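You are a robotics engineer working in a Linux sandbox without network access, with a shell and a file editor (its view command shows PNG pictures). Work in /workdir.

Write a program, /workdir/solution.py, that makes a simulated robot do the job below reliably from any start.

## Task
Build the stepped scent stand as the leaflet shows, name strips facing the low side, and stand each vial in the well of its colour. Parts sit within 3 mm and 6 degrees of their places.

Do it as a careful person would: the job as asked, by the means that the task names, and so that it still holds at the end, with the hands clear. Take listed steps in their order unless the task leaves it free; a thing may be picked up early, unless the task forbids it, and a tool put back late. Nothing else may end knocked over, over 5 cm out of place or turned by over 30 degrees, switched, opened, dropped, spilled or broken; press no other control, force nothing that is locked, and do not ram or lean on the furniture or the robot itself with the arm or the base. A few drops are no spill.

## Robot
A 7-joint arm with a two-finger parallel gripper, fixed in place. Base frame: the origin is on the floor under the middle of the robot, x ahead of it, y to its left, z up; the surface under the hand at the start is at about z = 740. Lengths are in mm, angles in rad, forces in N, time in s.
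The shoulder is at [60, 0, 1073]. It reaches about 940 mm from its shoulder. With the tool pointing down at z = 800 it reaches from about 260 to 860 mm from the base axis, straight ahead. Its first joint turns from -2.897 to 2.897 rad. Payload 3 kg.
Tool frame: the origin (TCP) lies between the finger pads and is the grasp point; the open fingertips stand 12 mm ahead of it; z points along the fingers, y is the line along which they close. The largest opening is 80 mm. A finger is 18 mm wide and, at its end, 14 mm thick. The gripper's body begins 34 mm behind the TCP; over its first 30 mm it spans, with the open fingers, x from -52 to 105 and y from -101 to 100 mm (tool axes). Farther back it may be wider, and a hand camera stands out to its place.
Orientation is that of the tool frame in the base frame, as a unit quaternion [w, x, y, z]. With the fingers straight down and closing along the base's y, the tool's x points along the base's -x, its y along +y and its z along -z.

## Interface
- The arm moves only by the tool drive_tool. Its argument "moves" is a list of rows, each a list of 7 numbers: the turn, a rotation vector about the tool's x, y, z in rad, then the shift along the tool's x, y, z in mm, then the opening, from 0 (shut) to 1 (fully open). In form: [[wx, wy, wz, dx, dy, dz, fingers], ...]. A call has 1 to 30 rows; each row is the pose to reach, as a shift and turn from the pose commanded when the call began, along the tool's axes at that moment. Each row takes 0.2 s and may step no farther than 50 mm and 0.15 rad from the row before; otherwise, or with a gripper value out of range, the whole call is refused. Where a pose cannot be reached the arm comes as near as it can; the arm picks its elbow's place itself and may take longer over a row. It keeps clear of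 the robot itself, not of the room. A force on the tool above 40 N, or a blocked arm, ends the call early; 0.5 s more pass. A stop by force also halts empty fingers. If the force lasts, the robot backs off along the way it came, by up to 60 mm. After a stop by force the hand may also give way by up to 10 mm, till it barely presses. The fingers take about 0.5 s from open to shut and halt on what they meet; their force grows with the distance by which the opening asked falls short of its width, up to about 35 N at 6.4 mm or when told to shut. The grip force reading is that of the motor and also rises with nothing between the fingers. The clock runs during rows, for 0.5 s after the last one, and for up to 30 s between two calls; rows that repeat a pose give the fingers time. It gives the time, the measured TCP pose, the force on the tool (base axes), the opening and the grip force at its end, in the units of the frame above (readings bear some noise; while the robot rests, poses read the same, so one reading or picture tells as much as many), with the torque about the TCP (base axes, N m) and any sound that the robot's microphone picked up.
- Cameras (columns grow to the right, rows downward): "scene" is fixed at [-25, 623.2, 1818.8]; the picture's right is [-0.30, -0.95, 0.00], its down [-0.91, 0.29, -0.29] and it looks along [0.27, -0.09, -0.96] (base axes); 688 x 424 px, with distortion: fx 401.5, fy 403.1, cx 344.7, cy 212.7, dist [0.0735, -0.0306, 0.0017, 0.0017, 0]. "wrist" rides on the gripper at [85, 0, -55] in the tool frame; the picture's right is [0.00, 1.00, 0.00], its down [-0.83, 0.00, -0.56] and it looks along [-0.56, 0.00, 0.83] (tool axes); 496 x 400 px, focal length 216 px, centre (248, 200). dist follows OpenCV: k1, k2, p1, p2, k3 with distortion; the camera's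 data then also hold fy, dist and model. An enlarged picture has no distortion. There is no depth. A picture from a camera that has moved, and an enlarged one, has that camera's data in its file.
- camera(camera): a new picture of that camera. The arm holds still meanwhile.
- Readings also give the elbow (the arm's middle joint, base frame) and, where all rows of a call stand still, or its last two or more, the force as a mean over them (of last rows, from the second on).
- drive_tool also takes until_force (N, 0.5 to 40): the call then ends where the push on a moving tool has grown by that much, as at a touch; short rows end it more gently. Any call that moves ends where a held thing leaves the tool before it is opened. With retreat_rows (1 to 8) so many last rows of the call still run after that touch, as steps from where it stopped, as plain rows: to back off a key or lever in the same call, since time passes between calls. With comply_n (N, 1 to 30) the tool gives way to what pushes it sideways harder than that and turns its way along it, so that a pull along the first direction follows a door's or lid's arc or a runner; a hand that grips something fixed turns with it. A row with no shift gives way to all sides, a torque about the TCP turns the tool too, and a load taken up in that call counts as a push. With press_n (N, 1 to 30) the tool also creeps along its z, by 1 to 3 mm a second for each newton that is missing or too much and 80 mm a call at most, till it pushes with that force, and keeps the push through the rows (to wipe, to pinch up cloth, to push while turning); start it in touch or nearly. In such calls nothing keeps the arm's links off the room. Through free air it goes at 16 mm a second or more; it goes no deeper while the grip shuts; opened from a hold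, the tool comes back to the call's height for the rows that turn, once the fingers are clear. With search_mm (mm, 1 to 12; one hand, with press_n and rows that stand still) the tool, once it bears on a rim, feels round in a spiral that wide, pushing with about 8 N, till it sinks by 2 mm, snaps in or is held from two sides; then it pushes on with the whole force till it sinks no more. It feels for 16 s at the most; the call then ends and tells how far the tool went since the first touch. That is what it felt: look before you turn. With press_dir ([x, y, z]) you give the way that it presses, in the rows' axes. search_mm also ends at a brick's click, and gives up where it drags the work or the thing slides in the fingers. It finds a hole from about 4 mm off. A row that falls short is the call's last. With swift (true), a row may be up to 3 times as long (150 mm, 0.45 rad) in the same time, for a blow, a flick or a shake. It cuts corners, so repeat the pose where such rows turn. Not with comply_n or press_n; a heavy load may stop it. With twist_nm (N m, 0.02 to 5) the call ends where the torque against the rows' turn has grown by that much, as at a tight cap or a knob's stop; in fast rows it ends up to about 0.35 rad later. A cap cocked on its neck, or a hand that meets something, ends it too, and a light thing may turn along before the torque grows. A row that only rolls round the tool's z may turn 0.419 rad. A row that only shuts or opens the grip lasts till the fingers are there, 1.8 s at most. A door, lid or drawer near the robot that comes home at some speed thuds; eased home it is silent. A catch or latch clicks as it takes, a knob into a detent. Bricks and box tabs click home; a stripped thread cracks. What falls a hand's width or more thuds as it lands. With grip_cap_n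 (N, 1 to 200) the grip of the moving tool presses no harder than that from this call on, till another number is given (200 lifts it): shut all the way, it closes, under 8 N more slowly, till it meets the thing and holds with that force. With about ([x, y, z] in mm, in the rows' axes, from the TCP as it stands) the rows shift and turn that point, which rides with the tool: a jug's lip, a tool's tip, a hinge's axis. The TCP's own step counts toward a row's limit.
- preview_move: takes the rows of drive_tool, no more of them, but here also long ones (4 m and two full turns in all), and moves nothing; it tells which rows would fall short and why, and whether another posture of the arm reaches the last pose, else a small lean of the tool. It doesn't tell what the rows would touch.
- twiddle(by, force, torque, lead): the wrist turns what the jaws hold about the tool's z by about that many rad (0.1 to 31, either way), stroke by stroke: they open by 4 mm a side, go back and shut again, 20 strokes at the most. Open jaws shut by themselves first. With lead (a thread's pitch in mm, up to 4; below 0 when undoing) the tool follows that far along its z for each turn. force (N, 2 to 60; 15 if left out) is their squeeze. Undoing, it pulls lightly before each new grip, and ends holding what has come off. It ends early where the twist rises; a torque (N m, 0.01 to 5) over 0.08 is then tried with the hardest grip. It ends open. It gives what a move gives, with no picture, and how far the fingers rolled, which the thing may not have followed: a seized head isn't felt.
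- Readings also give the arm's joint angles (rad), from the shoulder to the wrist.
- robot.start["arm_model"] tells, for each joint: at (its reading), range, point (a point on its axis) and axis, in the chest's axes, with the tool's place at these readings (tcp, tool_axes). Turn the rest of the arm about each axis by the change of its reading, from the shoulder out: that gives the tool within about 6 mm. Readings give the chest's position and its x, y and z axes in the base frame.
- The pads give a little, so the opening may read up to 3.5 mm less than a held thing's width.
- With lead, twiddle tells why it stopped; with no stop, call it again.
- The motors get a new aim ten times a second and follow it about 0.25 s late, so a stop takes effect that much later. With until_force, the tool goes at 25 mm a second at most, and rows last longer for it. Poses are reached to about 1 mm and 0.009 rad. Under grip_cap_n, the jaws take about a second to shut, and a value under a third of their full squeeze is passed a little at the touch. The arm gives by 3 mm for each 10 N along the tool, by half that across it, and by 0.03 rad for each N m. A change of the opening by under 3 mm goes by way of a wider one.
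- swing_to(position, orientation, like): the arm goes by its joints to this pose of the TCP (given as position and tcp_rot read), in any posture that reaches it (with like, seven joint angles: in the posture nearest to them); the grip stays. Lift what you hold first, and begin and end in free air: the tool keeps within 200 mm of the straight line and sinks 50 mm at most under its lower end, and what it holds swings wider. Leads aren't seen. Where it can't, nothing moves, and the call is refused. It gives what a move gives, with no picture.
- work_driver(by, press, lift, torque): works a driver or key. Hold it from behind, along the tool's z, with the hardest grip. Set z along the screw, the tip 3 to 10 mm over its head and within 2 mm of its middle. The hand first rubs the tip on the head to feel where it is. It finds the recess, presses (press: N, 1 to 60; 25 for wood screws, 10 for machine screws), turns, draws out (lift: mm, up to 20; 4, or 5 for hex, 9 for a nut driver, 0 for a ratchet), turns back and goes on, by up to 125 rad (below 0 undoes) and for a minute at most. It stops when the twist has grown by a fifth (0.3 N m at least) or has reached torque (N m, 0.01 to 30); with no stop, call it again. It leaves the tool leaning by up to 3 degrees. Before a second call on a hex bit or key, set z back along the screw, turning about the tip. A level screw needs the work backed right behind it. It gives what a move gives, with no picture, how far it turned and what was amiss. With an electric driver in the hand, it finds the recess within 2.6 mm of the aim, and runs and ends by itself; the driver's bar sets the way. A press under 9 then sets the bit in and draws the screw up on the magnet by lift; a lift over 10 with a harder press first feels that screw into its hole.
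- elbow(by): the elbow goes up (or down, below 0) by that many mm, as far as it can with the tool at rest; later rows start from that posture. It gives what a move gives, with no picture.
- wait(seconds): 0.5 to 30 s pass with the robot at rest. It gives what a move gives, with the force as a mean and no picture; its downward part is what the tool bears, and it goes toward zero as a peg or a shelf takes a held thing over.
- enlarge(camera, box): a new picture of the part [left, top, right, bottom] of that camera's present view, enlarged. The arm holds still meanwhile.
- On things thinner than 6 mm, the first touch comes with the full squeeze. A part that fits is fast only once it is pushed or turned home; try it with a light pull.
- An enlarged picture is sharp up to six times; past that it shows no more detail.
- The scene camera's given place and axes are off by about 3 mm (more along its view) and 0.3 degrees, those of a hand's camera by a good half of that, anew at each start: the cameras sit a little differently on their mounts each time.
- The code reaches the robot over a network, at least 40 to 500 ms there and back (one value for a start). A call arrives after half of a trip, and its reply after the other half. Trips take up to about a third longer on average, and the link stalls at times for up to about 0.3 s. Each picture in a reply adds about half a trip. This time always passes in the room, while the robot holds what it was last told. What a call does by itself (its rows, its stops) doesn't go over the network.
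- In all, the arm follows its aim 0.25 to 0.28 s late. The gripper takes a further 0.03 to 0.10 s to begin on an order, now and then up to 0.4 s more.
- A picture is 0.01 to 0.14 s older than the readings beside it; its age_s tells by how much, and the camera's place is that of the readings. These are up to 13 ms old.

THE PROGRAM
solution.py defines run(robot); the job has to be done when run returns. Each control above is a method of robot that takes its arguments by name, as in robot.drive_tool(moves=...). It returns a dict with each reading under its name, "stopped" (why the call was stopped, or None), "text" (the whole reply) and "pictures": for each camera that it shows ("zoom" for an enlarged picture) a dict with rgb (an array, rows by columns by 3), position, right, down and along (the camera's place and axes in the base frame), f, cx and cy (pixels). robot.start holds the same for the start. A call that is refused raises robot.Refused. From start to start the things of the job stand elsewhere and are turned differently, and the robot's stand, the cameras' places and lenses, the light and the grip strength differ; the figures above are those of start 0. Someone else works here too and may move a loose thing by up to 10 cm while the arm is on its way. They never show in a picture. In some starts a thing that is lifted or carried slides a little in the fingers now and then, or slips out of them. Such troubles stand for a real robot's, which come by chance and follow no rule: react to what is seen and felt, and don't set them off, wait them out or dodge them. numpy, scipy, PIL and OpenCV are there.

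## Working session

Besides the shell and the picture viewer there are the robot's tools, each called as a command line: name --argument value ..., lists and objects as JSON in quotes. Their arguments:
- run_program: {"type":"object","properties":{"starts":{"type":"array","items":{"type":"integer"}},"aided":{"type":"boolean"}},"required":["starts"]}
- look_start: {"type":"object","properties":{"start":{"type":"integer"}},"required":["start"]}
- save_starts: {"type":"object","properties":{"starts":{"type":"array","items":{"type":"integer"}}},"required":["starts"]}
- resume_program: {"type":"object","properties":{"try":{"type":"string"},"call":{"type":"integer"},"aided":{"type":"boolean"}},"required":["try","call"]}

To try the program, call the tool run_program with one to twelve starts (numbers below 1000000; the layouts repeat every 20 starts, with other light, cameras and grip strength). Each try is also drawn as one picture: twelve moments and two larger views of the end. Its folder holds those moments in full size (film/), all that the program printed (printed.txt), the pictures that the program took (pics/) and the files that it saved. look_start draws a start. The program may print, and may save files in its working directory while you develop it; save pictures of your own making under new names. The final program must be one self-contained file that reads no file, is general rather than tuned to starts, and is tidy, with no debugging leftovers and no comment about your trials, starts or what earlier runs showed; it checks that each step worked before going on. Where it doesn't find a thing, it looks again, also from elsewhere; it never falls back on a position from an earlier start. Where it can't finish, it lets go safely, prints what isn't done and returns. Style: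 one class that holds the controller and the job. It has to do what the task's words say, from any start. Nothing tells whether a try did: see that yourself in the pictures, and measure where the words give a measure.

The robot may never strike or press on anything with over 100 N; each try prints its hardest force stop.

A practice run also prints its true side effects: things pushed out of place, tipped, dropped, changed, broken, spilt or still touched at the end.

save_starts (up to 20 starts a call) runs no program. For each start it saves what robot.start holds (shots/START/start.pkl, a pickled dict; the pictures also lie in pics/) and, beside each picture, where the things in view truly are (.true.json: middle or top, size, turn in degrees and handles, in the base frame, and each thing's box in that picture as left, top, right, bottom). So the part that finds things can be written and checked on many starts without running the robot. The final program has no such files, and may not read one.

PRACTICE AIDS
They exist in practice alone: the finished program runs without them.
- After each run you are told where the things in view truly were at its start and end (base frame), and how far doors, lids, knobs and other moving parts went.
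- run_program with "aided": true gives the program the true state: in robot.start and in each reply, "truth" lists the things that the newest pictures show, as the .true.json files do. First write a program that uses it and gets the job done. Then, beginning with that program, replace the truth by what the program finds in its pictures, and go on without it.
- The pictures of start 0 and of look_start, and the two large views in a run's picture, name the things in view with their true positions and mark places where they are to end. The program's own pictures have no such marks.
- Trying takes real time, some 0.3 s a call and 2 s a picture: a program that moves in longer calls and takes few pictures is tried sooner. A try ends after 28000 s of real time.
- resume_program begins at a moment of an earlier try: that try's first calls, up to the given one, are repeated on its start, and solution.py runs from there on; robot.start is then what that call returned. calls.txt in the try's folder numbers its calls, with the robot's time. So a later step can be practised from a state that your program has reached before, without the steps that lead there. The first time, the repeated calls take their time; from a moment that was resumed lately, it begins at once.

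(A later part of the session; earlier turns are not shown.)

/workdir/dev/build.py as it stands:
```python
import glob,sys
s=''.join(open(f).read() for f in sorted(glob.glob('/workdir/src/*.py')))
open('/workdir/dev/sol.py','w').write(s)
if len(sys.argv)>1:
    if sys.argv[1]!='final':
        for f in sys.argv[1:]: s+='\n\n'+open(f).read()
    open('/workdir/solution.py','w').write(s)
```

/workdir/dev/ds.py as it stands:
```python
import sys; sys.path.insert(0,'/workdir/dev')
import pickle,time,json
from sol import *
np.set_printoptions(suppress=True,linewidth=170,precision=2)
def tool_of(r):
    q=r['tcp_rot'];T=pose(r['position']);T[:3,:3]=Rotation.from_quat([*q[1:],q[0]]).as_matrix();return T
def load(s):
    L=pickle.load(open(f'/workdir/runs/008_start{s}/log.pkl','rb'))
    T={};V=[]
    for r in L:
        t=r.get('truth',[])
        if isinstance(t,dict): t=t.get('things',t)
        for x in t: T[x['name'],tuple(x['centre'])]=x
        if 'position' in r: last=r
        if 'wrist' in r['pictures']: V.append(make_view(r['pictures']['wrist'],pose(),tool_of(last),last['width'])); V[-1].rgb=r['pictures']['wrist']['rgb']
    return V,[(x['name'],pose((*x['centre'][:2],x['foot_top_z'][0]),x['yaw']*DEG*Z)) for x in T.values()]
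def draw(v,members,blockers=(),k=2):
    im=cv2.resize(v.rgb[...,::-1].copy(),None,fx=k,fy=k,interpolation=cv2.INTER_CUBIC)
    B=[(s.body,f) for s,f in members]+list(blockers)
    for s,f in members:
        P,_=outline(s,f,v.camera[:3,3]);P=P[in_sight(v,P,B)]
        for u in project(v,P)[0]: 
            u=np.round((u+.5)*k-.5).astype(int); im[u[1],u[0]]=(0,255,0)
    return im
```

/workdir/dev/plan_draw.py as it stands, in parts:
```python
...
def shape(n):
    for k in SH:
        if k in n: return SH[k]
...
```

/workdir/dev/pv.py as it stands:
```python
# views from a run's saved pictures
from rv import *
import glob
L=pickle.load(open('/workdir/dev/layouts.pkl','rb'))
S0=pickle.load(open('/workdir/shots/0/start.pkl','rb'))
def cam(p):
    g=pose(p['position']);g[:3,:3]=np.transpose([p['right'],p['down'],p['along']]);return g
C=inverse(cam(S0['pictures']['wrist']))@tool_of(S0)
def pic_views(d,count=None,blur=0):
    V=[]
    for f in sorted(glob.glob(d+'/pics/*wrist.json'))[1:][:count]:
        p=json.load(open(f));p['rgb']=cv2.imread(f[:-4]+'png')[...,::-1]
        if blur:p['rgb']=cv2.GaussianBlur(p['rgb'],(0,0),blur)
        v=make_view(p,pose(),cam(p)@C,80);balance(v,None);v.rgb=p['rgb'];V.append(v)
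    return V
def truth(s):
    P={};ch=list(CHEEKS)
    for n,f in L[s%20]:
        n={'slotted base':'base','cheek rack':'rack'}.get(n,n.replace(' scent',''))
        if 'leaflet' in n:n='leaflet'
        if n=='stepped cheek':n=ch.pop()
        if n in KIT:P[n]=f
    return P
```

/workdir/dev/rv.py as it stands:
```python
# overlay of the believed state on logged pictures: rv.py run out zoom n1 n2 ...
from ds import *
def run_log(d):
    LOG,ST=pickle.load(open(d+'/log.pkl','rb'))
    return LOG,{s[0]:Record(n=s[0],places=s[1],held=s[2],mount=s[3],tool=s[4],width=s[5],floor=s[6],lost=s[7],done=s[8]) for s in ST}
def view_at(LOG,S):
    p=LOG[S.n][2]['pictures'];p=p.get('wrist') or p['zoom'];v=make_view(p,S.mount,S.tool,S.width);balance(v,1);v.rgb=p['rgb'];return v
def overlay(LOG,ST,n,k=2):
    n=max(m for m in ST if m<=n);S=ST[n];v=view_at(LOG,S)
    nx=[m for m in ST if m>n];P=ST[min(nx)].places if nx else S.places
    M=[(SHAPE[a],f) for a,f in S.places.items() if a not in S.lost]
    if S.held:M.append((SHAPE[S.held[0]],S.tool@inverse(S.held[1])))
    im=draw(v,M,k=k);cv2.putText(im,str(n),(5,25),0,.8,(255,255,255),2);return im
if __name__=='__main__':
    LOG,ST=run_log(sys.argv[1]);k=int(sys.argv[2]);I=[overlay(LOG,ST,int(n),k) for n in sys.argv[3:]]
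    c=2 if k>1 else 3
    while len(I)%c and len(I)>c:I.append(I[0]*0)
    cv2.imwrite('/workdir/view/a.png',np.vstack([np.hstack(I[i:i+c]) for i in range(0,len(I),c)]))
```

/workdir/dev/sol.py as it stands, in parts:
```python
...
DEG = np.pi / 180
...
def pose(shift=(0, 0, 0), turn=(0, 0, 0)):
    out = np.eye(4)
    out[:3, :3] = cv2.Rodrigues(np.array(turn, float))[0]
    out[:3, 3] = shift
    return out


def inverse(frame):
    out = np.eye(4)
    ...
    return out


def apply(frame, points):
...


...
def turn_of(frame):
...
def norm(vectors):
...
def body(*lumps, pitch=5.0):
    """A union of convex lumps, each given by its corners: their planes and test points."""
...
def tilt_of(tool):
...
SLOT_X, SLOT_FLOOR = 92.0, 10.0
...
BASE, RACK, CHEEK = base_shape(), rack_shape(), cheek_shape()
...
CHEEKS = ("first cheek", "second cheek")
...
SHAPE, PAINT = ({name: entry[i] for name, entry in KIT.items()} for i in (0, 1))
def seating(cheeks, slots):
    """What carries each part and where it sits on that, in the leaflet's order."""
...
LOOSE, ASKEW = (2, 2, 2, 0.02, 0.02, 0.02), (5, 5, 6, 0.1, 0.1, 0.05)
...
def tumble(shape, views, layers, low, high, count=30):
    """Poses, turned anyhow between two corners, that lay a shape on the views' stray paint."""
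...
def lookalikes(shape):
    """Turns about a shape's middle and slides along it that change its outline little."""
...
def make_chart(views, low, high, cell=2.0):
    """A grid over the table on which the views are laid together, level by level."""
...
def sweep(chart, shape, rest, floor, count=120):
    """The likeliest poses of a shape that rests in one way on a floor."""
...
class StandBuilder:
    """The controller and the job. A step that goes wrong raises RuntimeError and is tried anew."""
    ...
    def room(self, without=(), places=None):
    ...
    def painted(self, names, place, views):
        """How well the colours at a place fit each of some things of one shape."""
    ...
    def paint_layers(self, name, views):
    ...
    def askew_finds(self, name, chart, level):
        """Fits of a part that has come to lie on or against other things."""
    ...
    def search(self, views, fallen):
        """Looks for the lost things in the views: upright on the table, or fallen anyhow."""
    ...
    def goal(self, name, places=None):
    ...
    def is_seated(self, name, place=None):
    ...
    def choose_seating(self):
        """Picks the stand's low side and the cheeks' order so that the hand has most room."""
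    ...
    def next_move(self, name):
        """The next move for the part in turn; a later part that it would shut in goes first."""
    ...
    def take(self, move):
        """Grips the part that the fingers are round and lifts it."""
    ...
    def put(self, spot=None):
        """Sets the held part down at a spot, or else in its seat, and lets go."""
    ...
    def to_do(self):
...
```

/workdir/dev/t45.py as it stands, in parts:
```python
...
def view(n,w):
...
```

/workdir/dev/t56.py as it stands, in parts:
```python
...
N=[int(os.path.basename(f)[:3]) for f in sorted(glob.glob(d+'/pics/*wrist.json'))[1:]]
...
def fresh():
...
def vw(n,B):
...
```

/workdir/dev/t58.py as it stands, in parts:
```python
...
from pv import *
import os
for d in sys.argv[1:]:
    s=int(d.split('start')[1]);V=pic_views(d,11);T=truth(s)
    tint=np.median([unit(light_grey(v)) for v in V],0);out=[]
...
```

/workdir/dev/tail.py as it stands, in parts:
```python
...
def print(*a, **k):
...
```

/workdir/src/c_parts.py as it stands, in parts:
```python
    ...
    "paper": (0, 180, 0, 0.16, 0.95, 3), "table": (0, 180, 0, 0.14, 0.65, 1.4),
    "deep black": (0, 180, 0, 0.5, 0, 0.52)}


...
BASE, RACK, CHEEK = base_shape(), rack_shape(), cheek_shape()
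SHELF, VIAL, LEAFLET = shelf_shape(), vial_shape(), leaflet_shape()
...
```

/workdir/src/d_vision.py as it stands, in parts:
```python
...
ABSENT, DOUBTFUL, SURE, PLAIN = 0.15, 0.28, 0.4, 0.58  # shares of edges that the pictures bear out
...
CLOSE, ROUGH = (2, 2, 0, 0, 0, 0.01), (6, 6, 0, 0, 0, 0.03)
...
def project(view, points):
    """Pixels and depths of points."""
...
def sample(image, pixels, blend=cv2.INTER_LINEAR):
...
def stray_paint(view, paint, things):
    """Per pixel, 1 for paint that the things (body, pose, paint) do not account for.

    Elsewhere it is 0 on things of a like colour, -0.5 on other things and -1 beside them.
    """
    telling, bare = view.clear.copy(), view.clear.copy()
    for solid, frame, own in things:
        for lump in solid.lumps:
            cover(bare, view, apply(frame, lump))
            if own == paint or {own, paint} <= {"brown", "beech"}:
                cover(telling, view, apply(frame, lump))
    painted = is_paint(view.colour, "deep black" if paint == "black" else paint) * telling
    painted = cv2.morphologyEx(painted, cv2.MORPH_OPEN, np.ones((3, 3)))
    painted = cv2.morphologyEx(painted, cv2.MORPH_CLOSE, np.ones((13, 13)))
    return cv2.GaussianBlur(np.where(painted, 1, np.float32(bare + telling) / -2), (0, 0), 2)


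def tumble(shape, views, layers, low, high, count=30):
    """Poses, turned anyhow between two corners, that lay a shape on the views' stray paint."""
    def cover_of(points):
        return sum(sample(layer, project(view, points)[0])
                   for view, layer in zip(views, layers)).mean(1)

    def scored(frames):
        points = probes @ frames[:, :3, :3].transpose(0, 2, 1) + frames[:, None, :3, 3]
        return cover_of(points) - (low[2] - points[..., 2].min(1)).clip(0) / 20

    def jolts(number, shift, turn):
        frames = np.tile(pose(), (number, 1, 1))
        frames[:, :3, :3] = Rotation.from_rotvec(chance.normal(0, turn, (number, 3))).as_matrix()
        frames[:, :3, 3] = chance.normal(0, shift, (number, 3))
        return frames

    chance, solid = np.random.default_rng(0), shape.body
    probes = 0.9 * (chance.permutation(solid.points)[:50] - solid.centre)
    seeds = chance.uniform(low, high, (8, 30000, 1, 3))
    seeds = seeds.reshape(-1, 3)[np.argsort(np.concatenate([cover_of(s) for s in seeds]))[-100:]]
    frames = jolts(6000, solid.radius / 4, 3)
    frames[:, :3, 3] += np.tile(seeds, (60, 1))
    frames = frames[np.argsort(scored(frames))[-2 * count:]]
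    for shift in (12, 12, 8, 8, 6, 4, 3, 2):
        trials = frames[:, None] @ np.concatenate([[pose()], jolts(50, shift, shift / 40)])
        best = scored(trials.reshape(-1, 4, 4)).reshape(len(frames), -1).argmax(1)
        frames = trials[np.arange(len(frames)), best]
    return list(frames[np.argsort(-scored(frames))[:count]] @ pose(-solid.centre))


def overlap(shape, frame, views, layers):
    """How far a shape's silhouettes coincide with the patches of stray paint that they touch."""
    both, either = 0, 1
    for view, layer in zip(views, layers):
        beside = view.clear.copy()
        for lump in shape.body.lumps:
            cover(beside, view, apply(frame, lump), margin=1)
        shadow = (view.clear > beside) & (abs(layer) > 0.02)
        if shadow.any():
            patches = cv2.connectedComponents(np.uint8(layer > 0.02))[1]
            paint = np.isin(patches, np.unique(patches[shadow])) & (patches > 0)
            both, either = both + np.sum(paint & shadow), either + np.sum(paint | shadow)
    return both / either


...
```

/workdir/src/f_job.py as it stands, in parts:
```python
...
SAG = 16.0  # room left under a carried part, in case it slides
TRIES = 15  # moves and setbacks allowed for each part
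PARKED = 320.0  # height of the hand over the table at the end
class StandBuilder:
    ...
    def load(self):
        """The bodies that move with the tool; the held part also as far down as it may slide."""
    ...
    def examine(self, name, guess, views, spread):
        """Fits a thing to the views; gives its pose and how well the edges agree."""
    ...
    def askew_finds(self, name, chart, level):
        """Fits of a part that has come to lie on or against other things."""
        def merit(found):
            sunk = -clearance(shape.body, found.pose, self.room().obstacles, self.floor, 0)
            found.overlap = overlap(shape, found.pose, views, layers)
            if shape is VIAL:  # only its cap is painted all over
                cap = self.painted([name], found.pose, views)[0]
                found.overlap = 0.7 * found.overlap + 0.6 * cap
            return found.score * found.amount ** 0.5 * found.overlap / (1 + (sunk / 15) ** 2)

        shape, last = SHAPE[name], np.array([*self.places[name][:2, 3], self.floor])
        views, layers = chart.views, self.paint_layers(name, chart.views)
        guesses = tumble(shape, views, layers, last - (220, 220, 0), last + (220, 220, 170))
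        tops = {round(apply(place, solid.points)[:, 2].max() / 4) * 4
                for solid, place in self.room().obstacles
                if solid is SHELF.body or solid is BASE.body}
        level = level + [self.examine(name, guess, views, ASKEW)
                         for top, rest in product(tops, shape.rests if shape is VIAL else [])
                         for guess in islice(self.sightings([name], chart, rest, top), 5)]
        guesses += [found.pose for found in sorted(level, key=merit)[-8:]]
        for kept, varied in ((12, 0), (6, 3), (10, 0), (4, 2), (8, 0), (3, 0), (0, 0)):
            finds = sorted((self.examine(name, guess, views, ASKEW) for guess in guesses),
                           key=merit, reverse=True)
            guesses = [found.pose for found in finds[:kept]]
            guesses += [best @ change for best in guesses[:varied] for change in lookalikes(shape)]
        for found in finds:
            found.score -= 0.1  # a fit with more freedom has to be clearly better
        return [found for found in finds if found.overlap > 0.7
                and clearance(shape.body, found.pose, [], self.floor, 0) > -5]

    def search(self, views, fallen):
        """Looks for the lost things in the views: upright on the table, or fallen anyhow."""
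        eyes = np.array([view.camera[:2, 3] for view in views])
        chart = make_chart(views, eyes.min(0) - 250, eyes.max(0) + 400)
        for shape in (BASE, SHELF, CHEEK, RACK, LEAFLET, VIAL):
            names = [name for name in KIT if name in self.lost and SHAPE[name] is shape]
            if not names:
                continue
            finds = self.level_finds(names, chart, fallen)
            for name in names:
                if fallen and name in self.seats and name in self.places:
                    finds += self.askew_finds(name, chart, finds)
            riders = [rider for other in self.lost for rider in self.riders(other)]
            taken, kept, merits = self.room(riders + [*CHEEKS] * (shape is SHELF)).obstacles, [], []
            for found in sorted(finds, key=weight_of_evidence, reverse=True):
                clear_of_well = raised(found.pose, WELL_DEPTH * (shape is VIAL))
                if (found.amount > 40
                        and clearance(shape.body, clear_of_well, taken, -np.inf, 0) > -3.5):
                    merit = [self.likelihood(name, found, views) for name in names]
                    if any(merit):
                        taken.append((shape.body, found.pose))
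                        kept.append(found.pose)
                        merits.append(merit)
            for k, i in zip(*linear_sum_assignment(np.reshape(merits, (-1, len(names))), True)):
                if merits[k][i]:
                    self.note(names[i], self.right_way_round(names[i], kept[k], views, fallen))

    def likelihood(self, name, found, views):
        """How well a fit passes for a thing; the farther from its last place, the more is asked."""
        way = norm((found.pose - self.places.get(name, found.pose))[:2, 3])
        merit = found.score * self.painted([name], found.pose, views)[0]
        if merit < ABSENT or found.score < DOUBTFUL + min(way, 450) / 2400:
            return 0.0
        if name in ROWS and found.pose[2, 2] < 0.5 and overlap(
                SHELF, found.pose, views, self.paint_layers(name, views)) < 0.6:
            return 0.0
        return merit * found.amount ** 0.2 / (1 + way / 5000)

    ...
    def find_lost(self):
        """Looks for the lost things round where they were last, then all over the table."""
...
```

```bash
cd /workdir && grep -l "slipped out" runs/*/dbg.txt | while read f; do d=$(dirname $f); [ -f $d/log.pkl ] && grep "slipped out" $f | sed "s|^\([0-9]*\) PRINT At the [a-z ]*: the \(.*\) slipped out.|$(basename $d):\1 \2|"; done > dev/falls.txt; grep -E "cheek|shelf|brown|black|pink|yellow" dev/falls.txt | grep -v "^01" | cut -d' ' -f1 > /tmp/cases; wc -l /tmp/cases; mkdir -p /tmp/old && cp dev/sol.py /tmp/old/sol.py
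python3 - <<'EOF'
import sys;sys.path.insert(0,'dev');from rp import rep
rep('dev/ds.py',"import pickle,time,json\n","import pickle,time,json,os\nif os.environ.get('SOL'):sys.path.insert(0,os.environ['SOL'])\n")
EOF
export OMP_NUM_THREADS=1; time (cat /tmp/cases | SOL=/tmp/old xargs -P2 -n1 python3 dev/t20.py > /tmp/old.txt 2>&1); sort /tmp/old.txt | cut -c1-200
```

```text
43 /tmp/cases
020_start20:37 ('red vial', [421, 318, 751], -0.0) ('first chee', [440, 330, 755], 0.0)   22s
020_start67:41 ('second che', [648, 143, 807], -0.8)   12s
020_start70:223 {'purple vial', 'first cheek', 'green vial'}  145s
020_start70:43 ('second che', [632, 489, 764], -0.2)   13s
020_start73:109 ('base note ', [545, 346, 760], 1.0)   12s
020_start73:159 ('heart note', [620, 604, 740], 1.0)   10s
020_start73:182 ('heart note', [565, 535, 740], 1.0)   10s
020_start73:230 ('pink vial', [482, 289, 751], -0.0) ('top note s', [511, 349, 740], 1.0)   41s
020_start73:38 ('first chee', [614, -27, 751], 1.0)   13s
022_start67:270 ('black vial', [608, 55, 740], 1.0)   9s
022_start67:347 ('yellow via', [571, 231, 740], 1.0)   10s
022_start67:475 ('pink vial', [588, 111, 751], -0.0)   10s
022_start67:573 ('brown vial', [625, 131, 751], -0.0)   9s
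022_start70:309 ('yellow via', [722, 355, 751], -0.0)   8s
022_start70:643 {'black vial'}  31s
024_start70:280 ('yellow via', [710, 354, 740], 1.0)   9s
024_start70:394 ('pink vial', [406, 459, 776], -0.4)   11s
024_start70:97 ('base note ', [215, 690, 740], 1.0)   11s
025_start68:384 ('pink vial', [444, 291, 740], 1.0)   11s
025_start70:110 ('base', [324, 427, 740], 1.0) ('second che', [277, 506, 750], 1.0) ('first chee', [371, 348, 750], 1.0) ('base note ', [230, 672, 740], 1.0)   48s
026_start138:146 ('top note s', [501, 312, 740], 1.0)   10s
035_start1023:66 ('first chee', [623, 399, 766], -0.2)   12s
035_start1040:137 ('top note s', [312, 658, 739], 1.0)   9s
039_start222:232 ('yellow via', [599, 393, 751], -0.0)   8s
039_start222:382 ('second che', [380, 342, 750], 1.0) ('pink vial', [299, 446, 751], -0.0)   10s
039_start222:454 ('black vial', [479, 587, 740], 1.0)   9s
039_start222:555 ('brown vial', [289, 323, 751], -0.0)   10s
039_start226:239 ('top note s', [324, 610, 740], 1.0)   10s
039_start226:334 ('yellow via', [568, 608, 751], -0.0)   9s
039_start226:449 ('pink vial', [307, 552, 751], -0.0)   9s
039_start226:522 ('black vial', [324, 504, 752], -0.0)   10s
039_start226:615 ('brown vial', [450, 354, 751], -0.0)   10s
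039_start230:224 ('yellow via', [731, 358, 751], -0.0)   9s
039_start230:272 ('yellow via', [196, 546, 751], -0.0)   10s
039_start230:426 {'pink vial'}  29s
039_start230:559 ('black vial', [509, 155, 751], 0.0) {'pink vial'}  46s
039_start230:819 ('brown vial', [303, 728, 749], 0.0) {'pink vial', 'red vial'}  91s
039_start234:166 ('top note s', [203, 406, 739], 1.0)   10s
039_start234:265 ('yellow via', [322, 879, 751], 0.0)   8s
039_start234:442 ('pink vial', [426, 664, 739], 1.0)   9s
039_start234:487 {'black vial'}  29s
039_start234:696 ('brown vial', [492, 437, 751], -0.0) {'black vial'}  62s
039_start234:97 ('base note ', [318, 748, 739], 1.0)   10s
real	8m5.678s
user	14m41.265s
sys	0m11.162s
```

```bash
cd /workdir && python3 - <<'EOF'
import sys;sys.path.insert(0,'dev');from rp import rep
rep('src/c_parts.py','''    "deep black": (0, 180, 0, 0.5, 0, 0.52)}
''','''    "deep black": (0, 180, 0, 0.5, 0, 0.52), "deep brown": (18, 10, 0.18, 0.6, 0.2, 1.15),
    "pale beech": (35.5, 6.5, 0.15, 0.65, 0.3, 3)}
UNMISTAKABLE = {"black": "deep black", "brown": "deep brown", "beech": "pale beech"}
''')
rep('src/d_vision.py','''            if own == paint or {own, paint} <= {"brown", "beech"}:''','''            if own == paint:''',
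'''"deep black" if paint == "black" else paint''','''UNMISTAKABLE.get(paint, paint)''',
'''0 on things of a like colour''','''0 on things of that paint''',
'''def overlap(shape, frame, views, layers):
    """How far a shape's silhouettes coincide with the patches of stray paint that they touch."""
''','''def overlap(shape, found, views, layers):
    """How far a fit's silhouettes coincide with the patches of stray paint that they touch.

    Before things of the same paint they count only where the fit's edges are plain.
    """
''',
'''apply(frame, lump), margin=1)
        shadow = (view.clear > beside) & (abs(layer) > 0.02)
''','''apply(found.pose, lump), margin=1)
        shadow = (view.clear > beside) & (abs(layer) > 0.02)
        blended = np.sum((view.clear > beside) & ~shadow) * (found.score > PLAIN)
        both, either = both + blended, either + blended
''')
rep('src/f_job.py','''overlap(shape, found.pose, views, layers)''','''overlap(shape, found, views, layers)''',
'''SHELF, found.pose, views, self.paint_layers''','''SHELF, found, views, self.paint_layers''',
'''                if solid is SHELF.body or solid is BASE.body}''','''                if solid is BASE.body or solid is SHELF.body and shape is VIAL}''',
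'''product(tops, shape.rests if shape is VIAL else [])''','''product(tops, shape.rests)''')
EOF
python3 dev/build.py; cat > dev/t59.py <<'EOF'
from t56 import *
B=fresh();far='second cheek'
B.places[far]=B.places['base']@pose((-92,0,40));B.lost={far}
if B.places[far][0,3]>700:B.places[far]=B.places['base']@pose((92,0,40))
B.places['top note shelf']=B.examine('top note shelf',pose((549,501,B.floor),46*DEG*Z),[vw(119,B)],ROUGH).pose
B.views_round=lambda p:[vw(n,B) for n in (114,117,119)];B.survey=lambda:[vw(n,B) for n in N if 123<=n<=154]
t=time.time();B.find_lost();T=pickle.load(open('/tmp/389true.pkl','rb'));e=inverse(T)@B.places[far]
print(B.lost,e[:3,3],turn_of(e)/DEG,time.time()-t)
pickle.dump(B.places,open('/tmp/389b.pkl','wb'))
EOF
OMP_NUM_THREADS=1 python3 dev/t59.py
```

```text
set() [-0.17  0.02  0.05] [-0.   -0.05  0.01] 12.399284601211548
```

```bash
cd /workdir && cat > dev/t60.py <<'EOF'
from rv import *
R=[]
for a in sys.argv[1:]:
    d,n=a.split(':');LOG,ST=run_log('runs/'+d);ns=[m for m in sorted(ST) if m>int(n)][:3]
    R.append(np.hstack([view_at(LOG,ST[m]).rgb[...,::-1] for m in ns]))
cv2.imwrite('/tmp/a.png',np.vstack(R))
EOF
python3 dev/t60.py 020_start70:223 022_start70:643 039_start234:487 039_start230:426
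```

```text
(no output)
```

View /tmp/a.png

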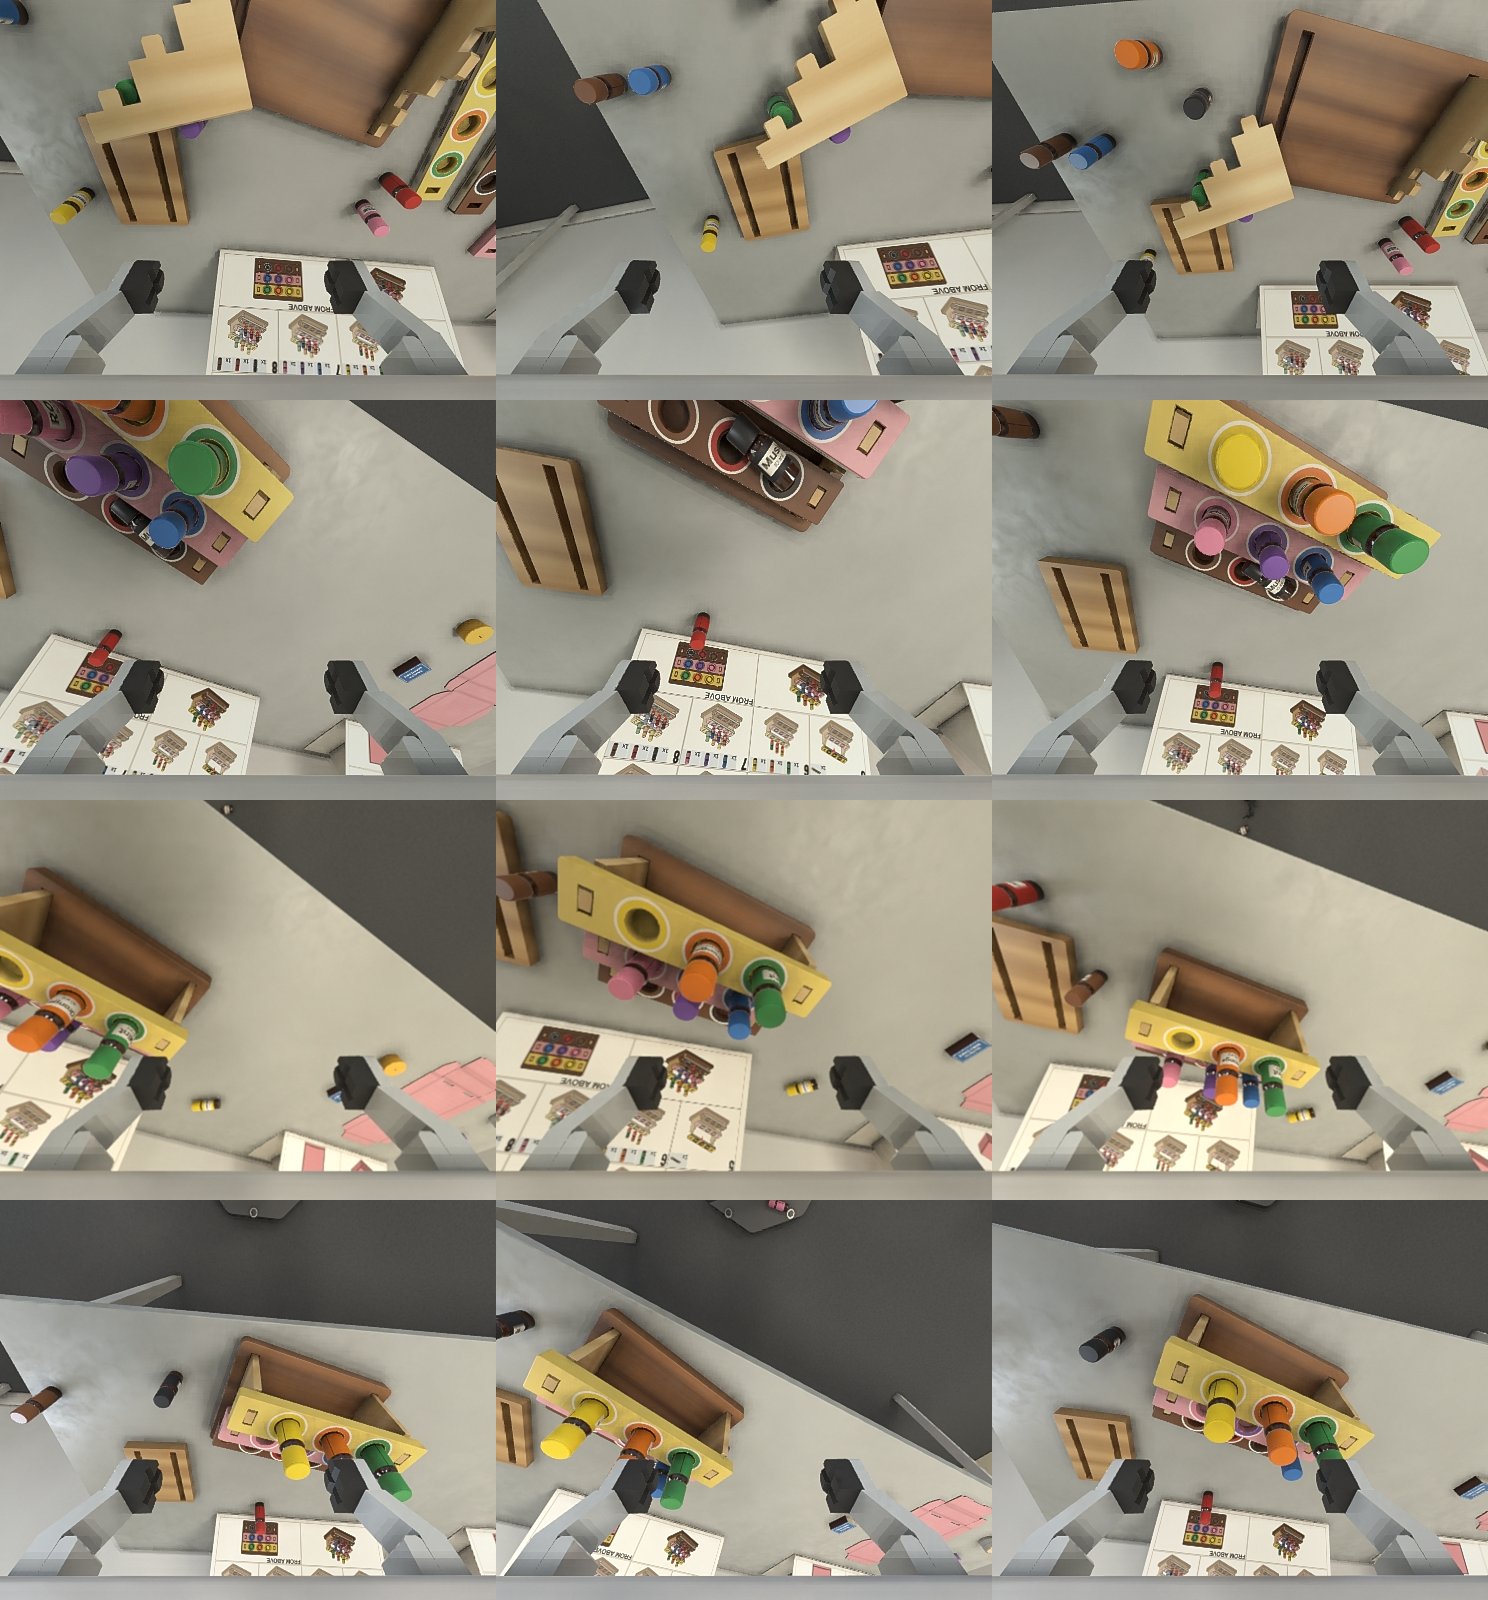

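```bash
cd /workdir && cat > dev/t61.py <<'EOF'
# details of one search: t61.py RUN:n name
from rv import *
import sol
d,n=sys.argv[1].split(':');name=sys.argv[2];LOG,ST=run_log('runs/'+d);ns=[m for m in sorted(ST) if m>int(n)];S=ST[ns[0]]
B=StandBuilder(Record(start=LOG[0][2],Refused=KeyError));B.places,B.lost,B.done,B.floor=dict(S.places),set(S.lost),set(S.done),S.floor
B.seats=max([seating(CHEEKS[::i],(-k*SLOT_X,k*SLOT_X)) for i in (1,-1) for k in (1,-1)],key=lambda s:sum(norm((B.places['base']@s[c][1]-B.places[c])[:3,3])<9 for c in CHEEKS if c in B.done))
V=[view_at(LOG,ST[m]) for m in ns[:3]];F=[];ex=B.examine
def e(nm,*a):
    r=ex(nm,*a)
    if nm==name:F.append(r)
    return r
B.examine=e;lay=B.paint_layers(name,V);print(B.places[name][:3,3],B.lost);B.search(V,True);print(B.lost)
F=[f for f in F if hasattr(f,'overlap')]
for f in F[-3:]:print(f.pose[:3,3],f.pose[2,:3],'%.2f %d ov %.2f'%(f.score,f.amount,f.overlap),B.painted([name],f.pose,V))
best=max(F[-3:],key=lambda f:f.score)
cv2.imwrite('/tmp/a.png',np.vstack([np.hstack([draw(v,[(SHAPE[name],best.pose)],k=1) for v in V]),np.hstack([cv2.cvtColor(np.uint8((l+1)*127),cv2.COLOR_GRAY2BGR) for l in lay])]))
EOF
OMP_NUM_THREADS=1 python3 dev/t61.py 020_start70:223 "first cheek"
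```

```text
[485.14 366.74 849.16] {'first cheek'}
{'first cheek'}
[279.68 506.74 750.09] [-0.  0.  1.] 0.49 252 ov 0.87 [1.]
[279.68 506.74 750.08] [-0.  0.  1.] 0.49 252 ov 0.87 [1.]
[279.68 506.74 750.08] [-0.  0.  1.] 0.49 252 ov 0.87 [1.]
```

View /tmp/a.png

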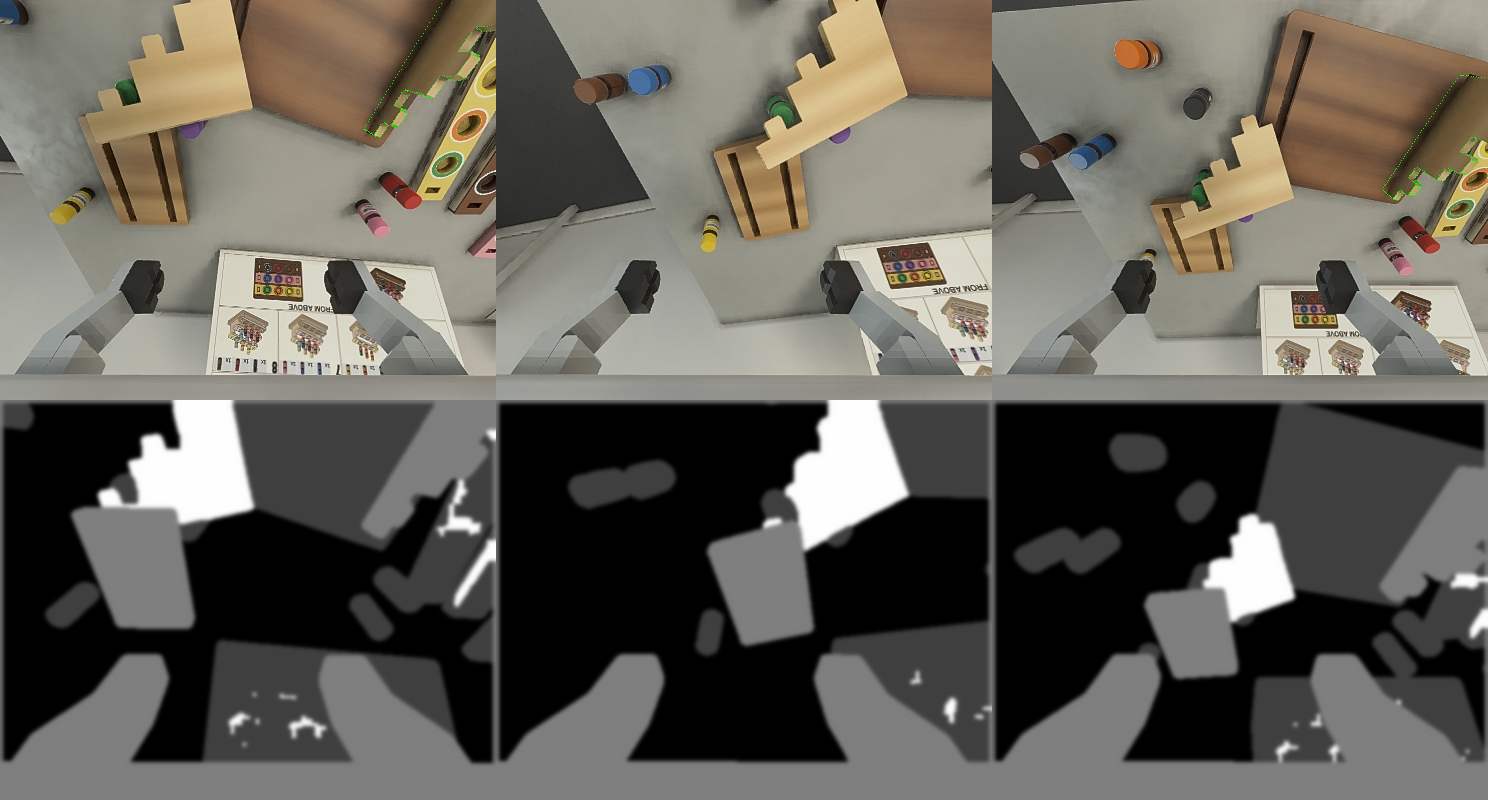

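```bash
cd /workdir && sed -n 1,150p src/a_geometry.py | grep -n -A22 "^def body\|^def gap" | head -70; cat > dev/t62.py <<'EOF'
# cache of fallen-board cases (views, layers, found pose)
from rv import *
C={}
for l in open('dev/falls.txt'):
    a,name=l.strip().split(' ',1)
    if a<'02' or 'vial' in name:continue
    d,n=a.split(':');LOG,ST=run_log('runs/'+d);ns=[m for m in sorted(ST) if m>int(n)];S=ST[ns[0]]
    B=StandBuilder(Record(start=LOG[0][2],Refused=KeyError));B.places,B.lost,B.done,B.floor=dict(S.places),set(S.lost),set(S.done),S.floor
    B.seats=max([seating(CHEEKS[::i],(-k*SLOT_X,k*SLOT_X)) for i in (1,-1) for k in (1,-1)],key=lambda s:sum(norm((B.places['base']@s[c][1]-B.places[c])[:3,3])<9 for c in CHEEKS if c in B.done))
    V=[view_at(LOG,ST[m]) for m in ns[:3]];last=B.places[name]
    if a=='020_start70:223':
        ch=make_chart(V,(200,100),(800,700));T=max((B.examine(name,g,V,ASKEW) for r in CHEEK.rests[1:] for g in sweep(ch,CHEEK,r,804,3)),key=weight_of_evidence).pose
    else:
        B.search(V,True);T=B.places[name]
    f=B.examine(name,T,V,LOOSE);print(a,name,T[:3,3],'%.2f'%f.score,B.lost,flush=True)
    B.places[name]=last;B.lost={name}
    C[a]=(name,B.places,B.done,B.floor,B.seats,V,T)
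pickle.dump(C,open('/tmp/boards.pkl','wb'))
EOF
SOL=/tmp/old OMP_NUM_THREADS=1 python3 dev/t62.py
```

```text
98:def body(*lumps, pitch=5.0):
99-    """A union of convex lumps, each given by its corners: their planes and test points."""
100-    planes, first, points = [], [], []
101-    for lump in lumps:
102-        hull = ConvexHull(np.array(lump, float))
103-        faces, face_of = np.unique(hull.equations.round(5) + 0.0, axis=0, return_inverse=True)
104-        first.append(sum(map(len, planes)))
105-        planes.append(faces)
106-        points.append([hull.points.mean(0)])
107-        for i, k in product(range(len(hull.simplices)), range(3)):
108-            if face_of.flat[i] < face_of.flat[hull.neighbors[i, k]]:
109-                a, b = hull.points[np.delete(hull.simplices[i], k)]
110-                points.append(np.linspace(a, b, int(norm(b - a) / pitch) + 2))
111-    points = np.unique(np.vstack(points).round(2), axis=0)
112-    centre = (points.min(0) + points.max(0)) / 2
113-    return Record(planes=np.vstack(planes), first=first, points=points, centre=centre,
114-                  radius=norm(points - centre).max(), lumps=[np.array(c, float) for c in lumps])
115-
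116-
117-def outside(solid, points):
118-    """How far points lie outside a body, at least; negative inside."""
119-    heights = solid.planes[:, :3] @ points.T + solid.planes[:, 3:]
120-    return np.min([lump.max(0) for lump in np.split(heights, solid.first[1:])], axis=0)
--
123:def gap(a, pose_a, b, pose_b, enough):
124-    """The distance between two bodies, told only up to `enough`."""
125-    least = enough
126-    b_in_a = inverse(pose_a) @ pose_b
127-    if norm(apply(b_in_a, b.centre) - a.centre) > a.radius + b.radius + enough:
128-        return least
129-    for solid, other, frame in ((a, b, b_in_a), (b, a, inverse(b_in_a))):
130-        points = apply(frame, other.points)
131-        points = points[norm(points - solid.centre) < solid.radius + enough]
132-        if len(points):
133-            least = min(least, outside(solid, points).min())
134-    return least
135-
136-
137-def hides(solid, frame, eye, points):
138-    """Which points the body hides from the eye."""
139-    back = inverse(frame)
140-    normals, offsets = solid.planes[:, :3], solid.planes[:, 3:] + 0.5
141-    at_point = normals @ apply(back, points).T + offsets
142-    slope = normals @ apply(back, eye)[:, None] + offsets - at_point + 1e-9
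143-    crossing = -at_point / slope
144-    hidden = np.zeros(len(points), bool)
145-    for enters, leaves in zip(np.split(np.where(slope < 0, crossing, 0), solid.first[1:]),
020_start20:37 first cheek [439.89 329.99 755.  ] 0.75 set()
020_start67:41 second cheek [570.75 327.65 899.09] 0.10 {'second cheek'}
020_start70:43 second cheek [632.08 489.07 763.58] 0.65 set()
020_start70:223 first cheek [490.77 382.45 810.49] 0.77 {'first cheek'}
020_start73:38 first cheek [613.96 -26.6  751.19] 0.63 set()
020_start73:109 base note shelf [544.66 346.34 759.71] 0.78 set()
020_start73:159 heart note shelf [620.13 604.13 739.58] 0.77 set()
020_start73:182 heart note shelf [565.43 535.11 739.58] 0.78 set()
020_start73:230 top note shelf [488.35 450.47 755.58] 0.45 set()
024_start70:97 base note shelf [215.46 689.7  739.69] 0.79 set()
025_start70:110 base note shelf [230.03 672.47 739.64] 0.75 set()
026_start138:146 top note shelf [500.69 311.58 739.52] 0.74 set()
035_start1023:66 first cheek [623.   399.48 766.3 ] 0.72 set()
035_start1040:137 top note shelf [311.9  658.17 739.45] 0.72 set()
039_start226:239 top note shelf [324.09 610.22 739.67] 0.76 set()
039_start234:97 base note shelf [317.79 747.91 739.36] 0.69 set()
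039_start234:166 top note shelf [203.42 405.84 739.36] 0.75 set()
```

```bash
cd /workdir && python3 - <<'EOF'
import sys;sys.path.insert(0,'dev');from rp import rep
rep('dev/t62.py',"B.search(V,True);T=B.places[name]","B.views_round=lambda p:list(V);B.survey=lambda:[view_at(LOG,ST[m]) for m in ns[3:14]];B.find_lost();T=B.places[name]")
EOF
SOL=/tmp/old OMP_NUM_THREADS=1 python3 dev/t62.py | grep "67:41\|73:230"
cat > dev/t63.py <<'EOF'
from rv import *
import sol
S0=pickle.load(open('/workdir/shots/0/start.pkl','rb'))
C=pickle.load(open('/tmp/boards.pkl','rb'))
for a,(name,places,done,floor,seats,V,T) in C.items():
    B=StandBuilder(Record(start=S0,Refused=KeyError));B.places,B.lost,B.done,B.floor,B.seats=dict(places),{name},set(done),floor,seats
    sh=SHAPE[name];last=np.array([*places[name][:2,3],floor]);lay=B.paint_layers(name,V)
    G=tumble(sh,V,lay,last-(220,220,0),last+(220,220,170))
    sym=[pose()]+([l for l in lookalikes(sh)[:5]] if sh is SHELF else [])
    dist=lambda g:min(norm(apply(g@s,sh.body.points)-apply(T,sh.body.points)).max() for s in sym)
    D=np.array([dist(g) for g in G]);out=''
    if len(sys.argv)>1:
        B.sightings=lambda *a:iter(());F=B.askew_finds(name,Record(views=V),[]);out=[(round(dist(f.pose)),round(f.score,2).item()) for f in F[:1]]
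    print(a,name[-5:],np.sort(D)[[0,3,15]].round(),out,flush=True)
EOF
OMP_NUM_THREADS=1 python3 dev/t63.py
```

```text
020_start67:41 second cheek [647.92 143.21 806.92] 0.75 set()
020_start73:230 top note shelf [510.84 348.68 739.58] 0.81 set()
020_start20:37 cheek [ 81. 137. 146.] 
020_start67:41 cheek [ 27.  37. 171.] 
020_start70:43 cheek [ 66.  87. 153.] 
020_start70:223 cheek [105. 110. 143.] 
020_start73:38 cheek [ 6. 15. 53.] 
020_start73:109 shelf [10. 24. 65.] 
020_start73:159 shelf [ 21.  27. 300.] 
020_start73:182 shelf [25. 27. 32.] 
020_start73:230 shelf [408. 432. 444.] 
024_start70:97 shelf [15. 19. 30.] 
025_start70:110 shelf [24. 29. 39.] 
026_start138:146 shelf [17. 21. 31.] 
035_start1023:66 cheek [104. 107. 125.] 
035_start1040:137 shelf [19. 21. 29.] 
039_start226:239 shelf [22. 27. 45.] 
039_start234:97 shelf [14. 17. 28.] 
039_start234:166 shelf [17. 24. 43.] 
```

```bash
cd /workdir && cp src/d_vision.py /tmp/d_before.py && python3 - <<'EOF'
import sys;sys.path.insert(0,'dev');from rp import rep
rep('src/d_vision.py','''    def cover_of(points):
        return sum(sample(layer, project(view, points)[0])
                   for view, layer in zip(views, layers)).mean(1)
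''','''    def cover_of(points):
        total = 0
        for view, layer in zip(views, layers):
            pixels = project(view, points)[0]
            x, y = np.moveaxis(pixels - pixels.mean(1, keepdims=True), 2, 0)
            area = np.sqrt((x * x).mean(1) * (y * y).mean(1) - (x * y).mean(1) ** 2 + 1)
            total += sample(layer, pixels).mean(1) * (area / 1000) ** POWER
        return total
''','''def tumble(''','''import os
POWER = float(os.environ.get("POWER", 0))
def tumble(''')
EOF
python3 dev/build.py; export OMP_NUM_THREADS=1; (POWER=0.5 python3 dev/t63.py > /tmp/p1 & POWER=1 python3 dev/t63.py | cut -d' ' -f3- > /tmp/p2; wait); paste /tmp/p1 /tmp/p2
```

```text
020_start20:37 cheek [  7. 100. 110.] 	[  7.  69. 100.] 
020_start67:41 cheek [ 22.  56. 173.] 	[ 49. 124. 184.] 
020_start70:43 cheek [ 10.  40. 137.] 	[ 16. 106. 164.] 
020_start70:223 cheek [  6.  41. 130.] 	[  9. 160. 198.] 
020_start73:38 cheek [11. 15. 34.] 	[ 9. 13. 54.] 
020_start73:109 shelf [20. 43. 83.] 	[ 17.  71. 197.] 
020_start73:159 shelf [ 29. 253. 298.] 	[299. 303. 336.] 
020_start73:182 shelf [17. 29. 34.] 	[11. 19. 31.] 
020_start73:230 shelf [408. 419. 440.] 	[404. 419. 443.] 
024_start70:97 shelf [23. 25. 41.] 	[ 42. 113. 210.] 
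025_start70:110 shelf [24. 38. 69.] 	[ 21.  51. 151.] 
026_start138:146 shelf [14. 22. 33.] 	[10. 22. 44.] 
035_start1023:66 cheek [  4.  15. 179.] 	[ 11.  16. 168.] 
035_start1040:137 shelf [21. 27. 37.] 	[28. 38. 88.] 
039_start226:239 shelf [ 7. 24. 41.] 	[  7.  27. 152.] 
039_start234:97 shelf [20. 25. 38.] 	[19. 28. 36.] 
039_start234:166 shelf [15. 21. 44.] 	[ 10.  27. 259.] 
```

```bash
cd /workdir && cp /tmp/d_before.py src/d_vision.py && python3 - <<'EOF'
import sys;sys.path.insert(0,'dev');from rp import rep
rep('src/d_vision.py','''    def cover_of(points):
        return sum(sample(layer, project(view, points)[0])
                   for view, layer in zip(views, layers)).mean(1)
''','''    def breadth(pixels):
        offsets = (pixels - pixels.mean(1, keepdims=True)) / pixels.shape[1] ** 0.5
        return np.linalg.det(offsets.transpose(0, 2, 1) @ offsets + np.eye(2)).clip(1) ** 0.25

    def cover_of(points):
        images = (project(view, points)[0] for view in views)
        return sum(sample(layer, pixels).mean(1) * breadth(pixels) / 30
                   for pixels, layer in zip(images, layers))
''',
'''def overlap(shape, found, views, layers):
    """How far a fit's silhouettes coincide with the patches of stray paint that they touch.

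    Before things of the same paint they count only where the fit's edges are plain.
    """
''','''def overlap(shape, frame, views, layers, trusted=False):
    """How far a shape's silhouettes coincide with the patches of stray paint that they touch.

    Where they lie on things of the same paint, they count only for a pose that is trusted.
    """
''','apply(found.pose, lump), margin=1)','apply(frame, lump), margin=1)','* (found.score > PLAIN)','* trusted')
rep('src/f_job.py','''            found.overlap = overlap(shape, found, views, layers)''','''            trusted = found.score > PLAIN and sunk < SUNK
            found.overlap = overlap(shape, found.pose, views, layers, trusted)''',
'''SHELF, found, views, self.paint_layers''','''SHELF, found.pose, views, self.paint_layers''',
'''-np.inf, 0) > -3.5):''','''-np.inf, 0) > -SUNK):''',
'''TRIES = 15 ''','''SUNK = 3.5  # a fit that reaches so far into another thing is false
TRIES = 15 ''')
EOF
python3 dev/build.py; export OMP_NUM_THREADS=1; (python3 dev/t63.py 1 > /tmp/p1 & SOL=/tmp/old python3 dev/t63.py 1 | cut -d' ' -f3- > /tmp/p2; wait); paste /tmp/p1 /tmp/p2
```

```text
020_start20:37 cheek [  7. 100. 110.] [(0, 0.64)]	[ 43. 139. 145.] [(0, 0.64)]
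020_start67:41 cheek [ 22.  56. 173.] [(0, 0.65)]	[ 53.  78. 179.] [(0, 0.65)]
020_start70:43 cheek [ 10.  40. 128.] [(0, 0.55)]	[ 62. 106. 127.] [(0, 0.55)]
020_start70:223 cheek [  6.  41. 128.] [(3, 0.67)]	[ 94. 112. 128.] [(70, 0.15)]
020_start73:38 cheek [11. 15. 34.] [(0, 0.53)]	[12. 21. 63.] [(0, 0.53)]
020_start73:109 shelf [21. 48. 84.] [(0, 0.68)]	[25. 28. 83.] [(0, 0.68)]
020_start73:159 shelf [ 27. 253. 298.] [(1, 0.67)]	[ 21.  27. 300.] [(1, 0.66)]
020_start73:182 shelf [17. 29. 36.] [(1, 0.69)]	[25. 27. 32.] [(1, 0.68)]
020_start73:230 shelf [408. 419. 440.] []	[408. 432. 444.] []
024_start70:97 shelf [23. 25. 40.] [(1, 0.67)]	[16. 21. 32.] [(1, 0.67)]
025_start70:110 shelf [33. 38. 69.] [(1, 0.63)]	[26. 32. 50.] [(1, 0.63)]
026_start138:146 shelf [12. 22. 31.] [(0, 0.64)]	[17. 21. 31.] [(0, 0.64)]
035_start1023:66 cheek [  4.  15. 179.] [(0, 0.62)]	[107. 107. 112.] [(180, 0.08)]
035_start1040:137 shelf [21. 24. 38.] [(1, 0.62)]	[19. 21. 29.] [(1, 0.62)]
039_start226:239 shelf [11. 23. 38.] [(0, 0.66)]	[22. 27. 45.] [(0, 0.66)]
039_start234:97 shelf [15. 27. 40.] [(1, 0.55)]	[15. 22. 37.] [(1, 0.56)]
039_start234:166 shelf [15. 21. 44.] [(1, 0.65)]	[17. 24. 43.] [(1, 0.65)]
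```

```bash
cd /workdir && export OMP_NUM_THREADS=1; mkdir -p /tmp/new && cp dev/sol.py /tmp/new/; (cat /tmp/cases | SOL=/tmp/new xargs -P1 -n1 python3 dev/t20.py > /tmp/new.txt 2>&1 &) ; cat dev/t32.py; cat > dev/t64.py <<'EOF'
from t56 import *
B=fresh();V=[vw(n,B) for n in N[:11]];things=B.room().obstacles
feet=np.vstack([apply(p,s.points)[:,:2] for s,p in things]);B.table=Record(views=V,things=things,rim=ConvexHull(feet).equations)
B.choose_seating();base=B.places['base'];P=pickle.load(open('/tmp/389b.pkl','rb'));P['base']=base;B.places=P
pickle.dump((B.places,B.seats,B.mount,B.floor,B.tint,B.table.rim),open('/tmp/389c.pkl','wb'))
name=B.to_do()[0]
for i in range(10):
    t=time.time();m=B.next_move(name)
    if not m:print('none',B.slack,time.time()-t);B.slack=min(B.slack+.4,1.2);continue
    print(m.name,m.goal[:3,3],m.goal[2,:3],'cost %.0f'%m.cost,m.grasp.pose[:3,3],m.grasp.width,'tilt %.0f %.0f'%(tilt_of(m.take.tool)/DEG,tilt_of(m.put.tool)/DEG),'%.0fs'%(time.time()-t),flush=True);B.places[m.name]=m.goal;B.slack=0
    if B.is_seated(name):break
EOF
python3 dev/t64.py
```

```text
# planner fuzz: t32.py MODE first last   (MODE: noise, vial, board, shove)
from t8 import *
def advance(B,name,o,limit=8):
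    for k in range(limit):
        m=B.next_move(name)
        if not m:o.append(name[:5]+':XXXX');break
        B.places[m.name]=m.goal;seated=m.name==name and B.is_seated(name)
        if not seated or m.cost>20:o.append('%s%s:%.0f%s'%('' if seated else 'D-' if m.drags else 'P-',m.name[:3],m.cost,'e'*(m.grasp.width==64)))
        if seated:break
    else:o.append('LOOP')
    B.places[name]=B.goal(name);B.done.add(name)
def setup(mode,s):
    R=np.random.default_rng(s);B=maker(s)
    for n in B.places:
        if n not in CHEEKS:B.note(n,pose(R.normal(0,6 if n=='leaflet' else .8,3)*(1,1,0))@B.places[n])
    B.choose_seating();order=list(B.seats)
    if mode=='drift':
        B.note('base',pose(R.normal(0,4,3)*(1,1,0))@B.places['base']@pose(turn=R.normal(0,.015)*Z));B.note('leaflet',pose(R.normal(0,4,3)*(1,1,0))@B.places['leaflet'])
    if mode in('noise','drift'):return B,order,''
    i=R.integers(5,14) if mode=='vial' else R.integers(0,5) if mode=='board' else R.integers(0,14);name=order[i]
    for n in order[:i]:advance(B,n,[])
    what=name if mode!='shove' else 'base' if R.random()<.35 else 'rack' if name in CHEEKS else name
    sh=SHAPE[what];old=B.places[what]
    for _ in range(999):
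        d=R.normal(size=3)*(1,1,0);d*=R.uniform(20,100)/norm(d)
        if mode=='shove':p=pose(d)@old@pose(turn=R.normal(0,.15)*Z)
        else:
            at=old[:3,3]+(B.goal(name)-old)[:3,3]*max(R.uniform(-1,1),0)+d;at[2]=740
            p=pose(at,R.uniform(0,6.28)*Z)@sh.rests[0 if name in ROWS and R.random()<.6 else R.integers(1,len(sh.rests))]
        if clearance(sh.body,p,B.room([what,*B.riders(what)]).obstacles,-np.inf,9)>=(8 if mode=='shove' else 0) and max(B.table.rim@(*p[:2,3],1))<20:break
    else:p=old
    B.note(what,p)
    return B,order[i:] if mode=='shove' else [name],'%s@%d r%.0f up%.0f'%(what[:9],i,norm((p[:3,3]-B.shoulder)[:2]),p[2,2])
if __name__=='__main__':
    mode=sys.argv[1];bad=n=0
    for s in (range(int(sys.argv[2]),int(sys.argv[3])) if sys.argv[2]!='-' else map(int,sys.argv[3:])):
        B,names,txt=setup(mode,s);o=[];t=time.time()
        for name in names:advance(B,name,o)
        o=' '.join(o);fail='XX' in o or 'LOOP' in o;bad+=fail;n+=1
        if fail or o.count('-')>3 or sys.argv[2]=='-':print(s,txt,o,'%.0fs'%(time.time()-t),flush=True)
    print(mode,'bad',bad,'of',n)
none 0.0 1.5616626739501953
none 0.4 5.542723894119263
none 0.8 5.423415899276733
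none 1.2 5.632826805114746
none 1.2 5.615053176879883
none 1.2 5.508284091949463
none 1.2 5.526059865951538
none 1.2 5.569934606552124
none 1.2 5.615198373794556
none 1.2 5.448728322982788
```

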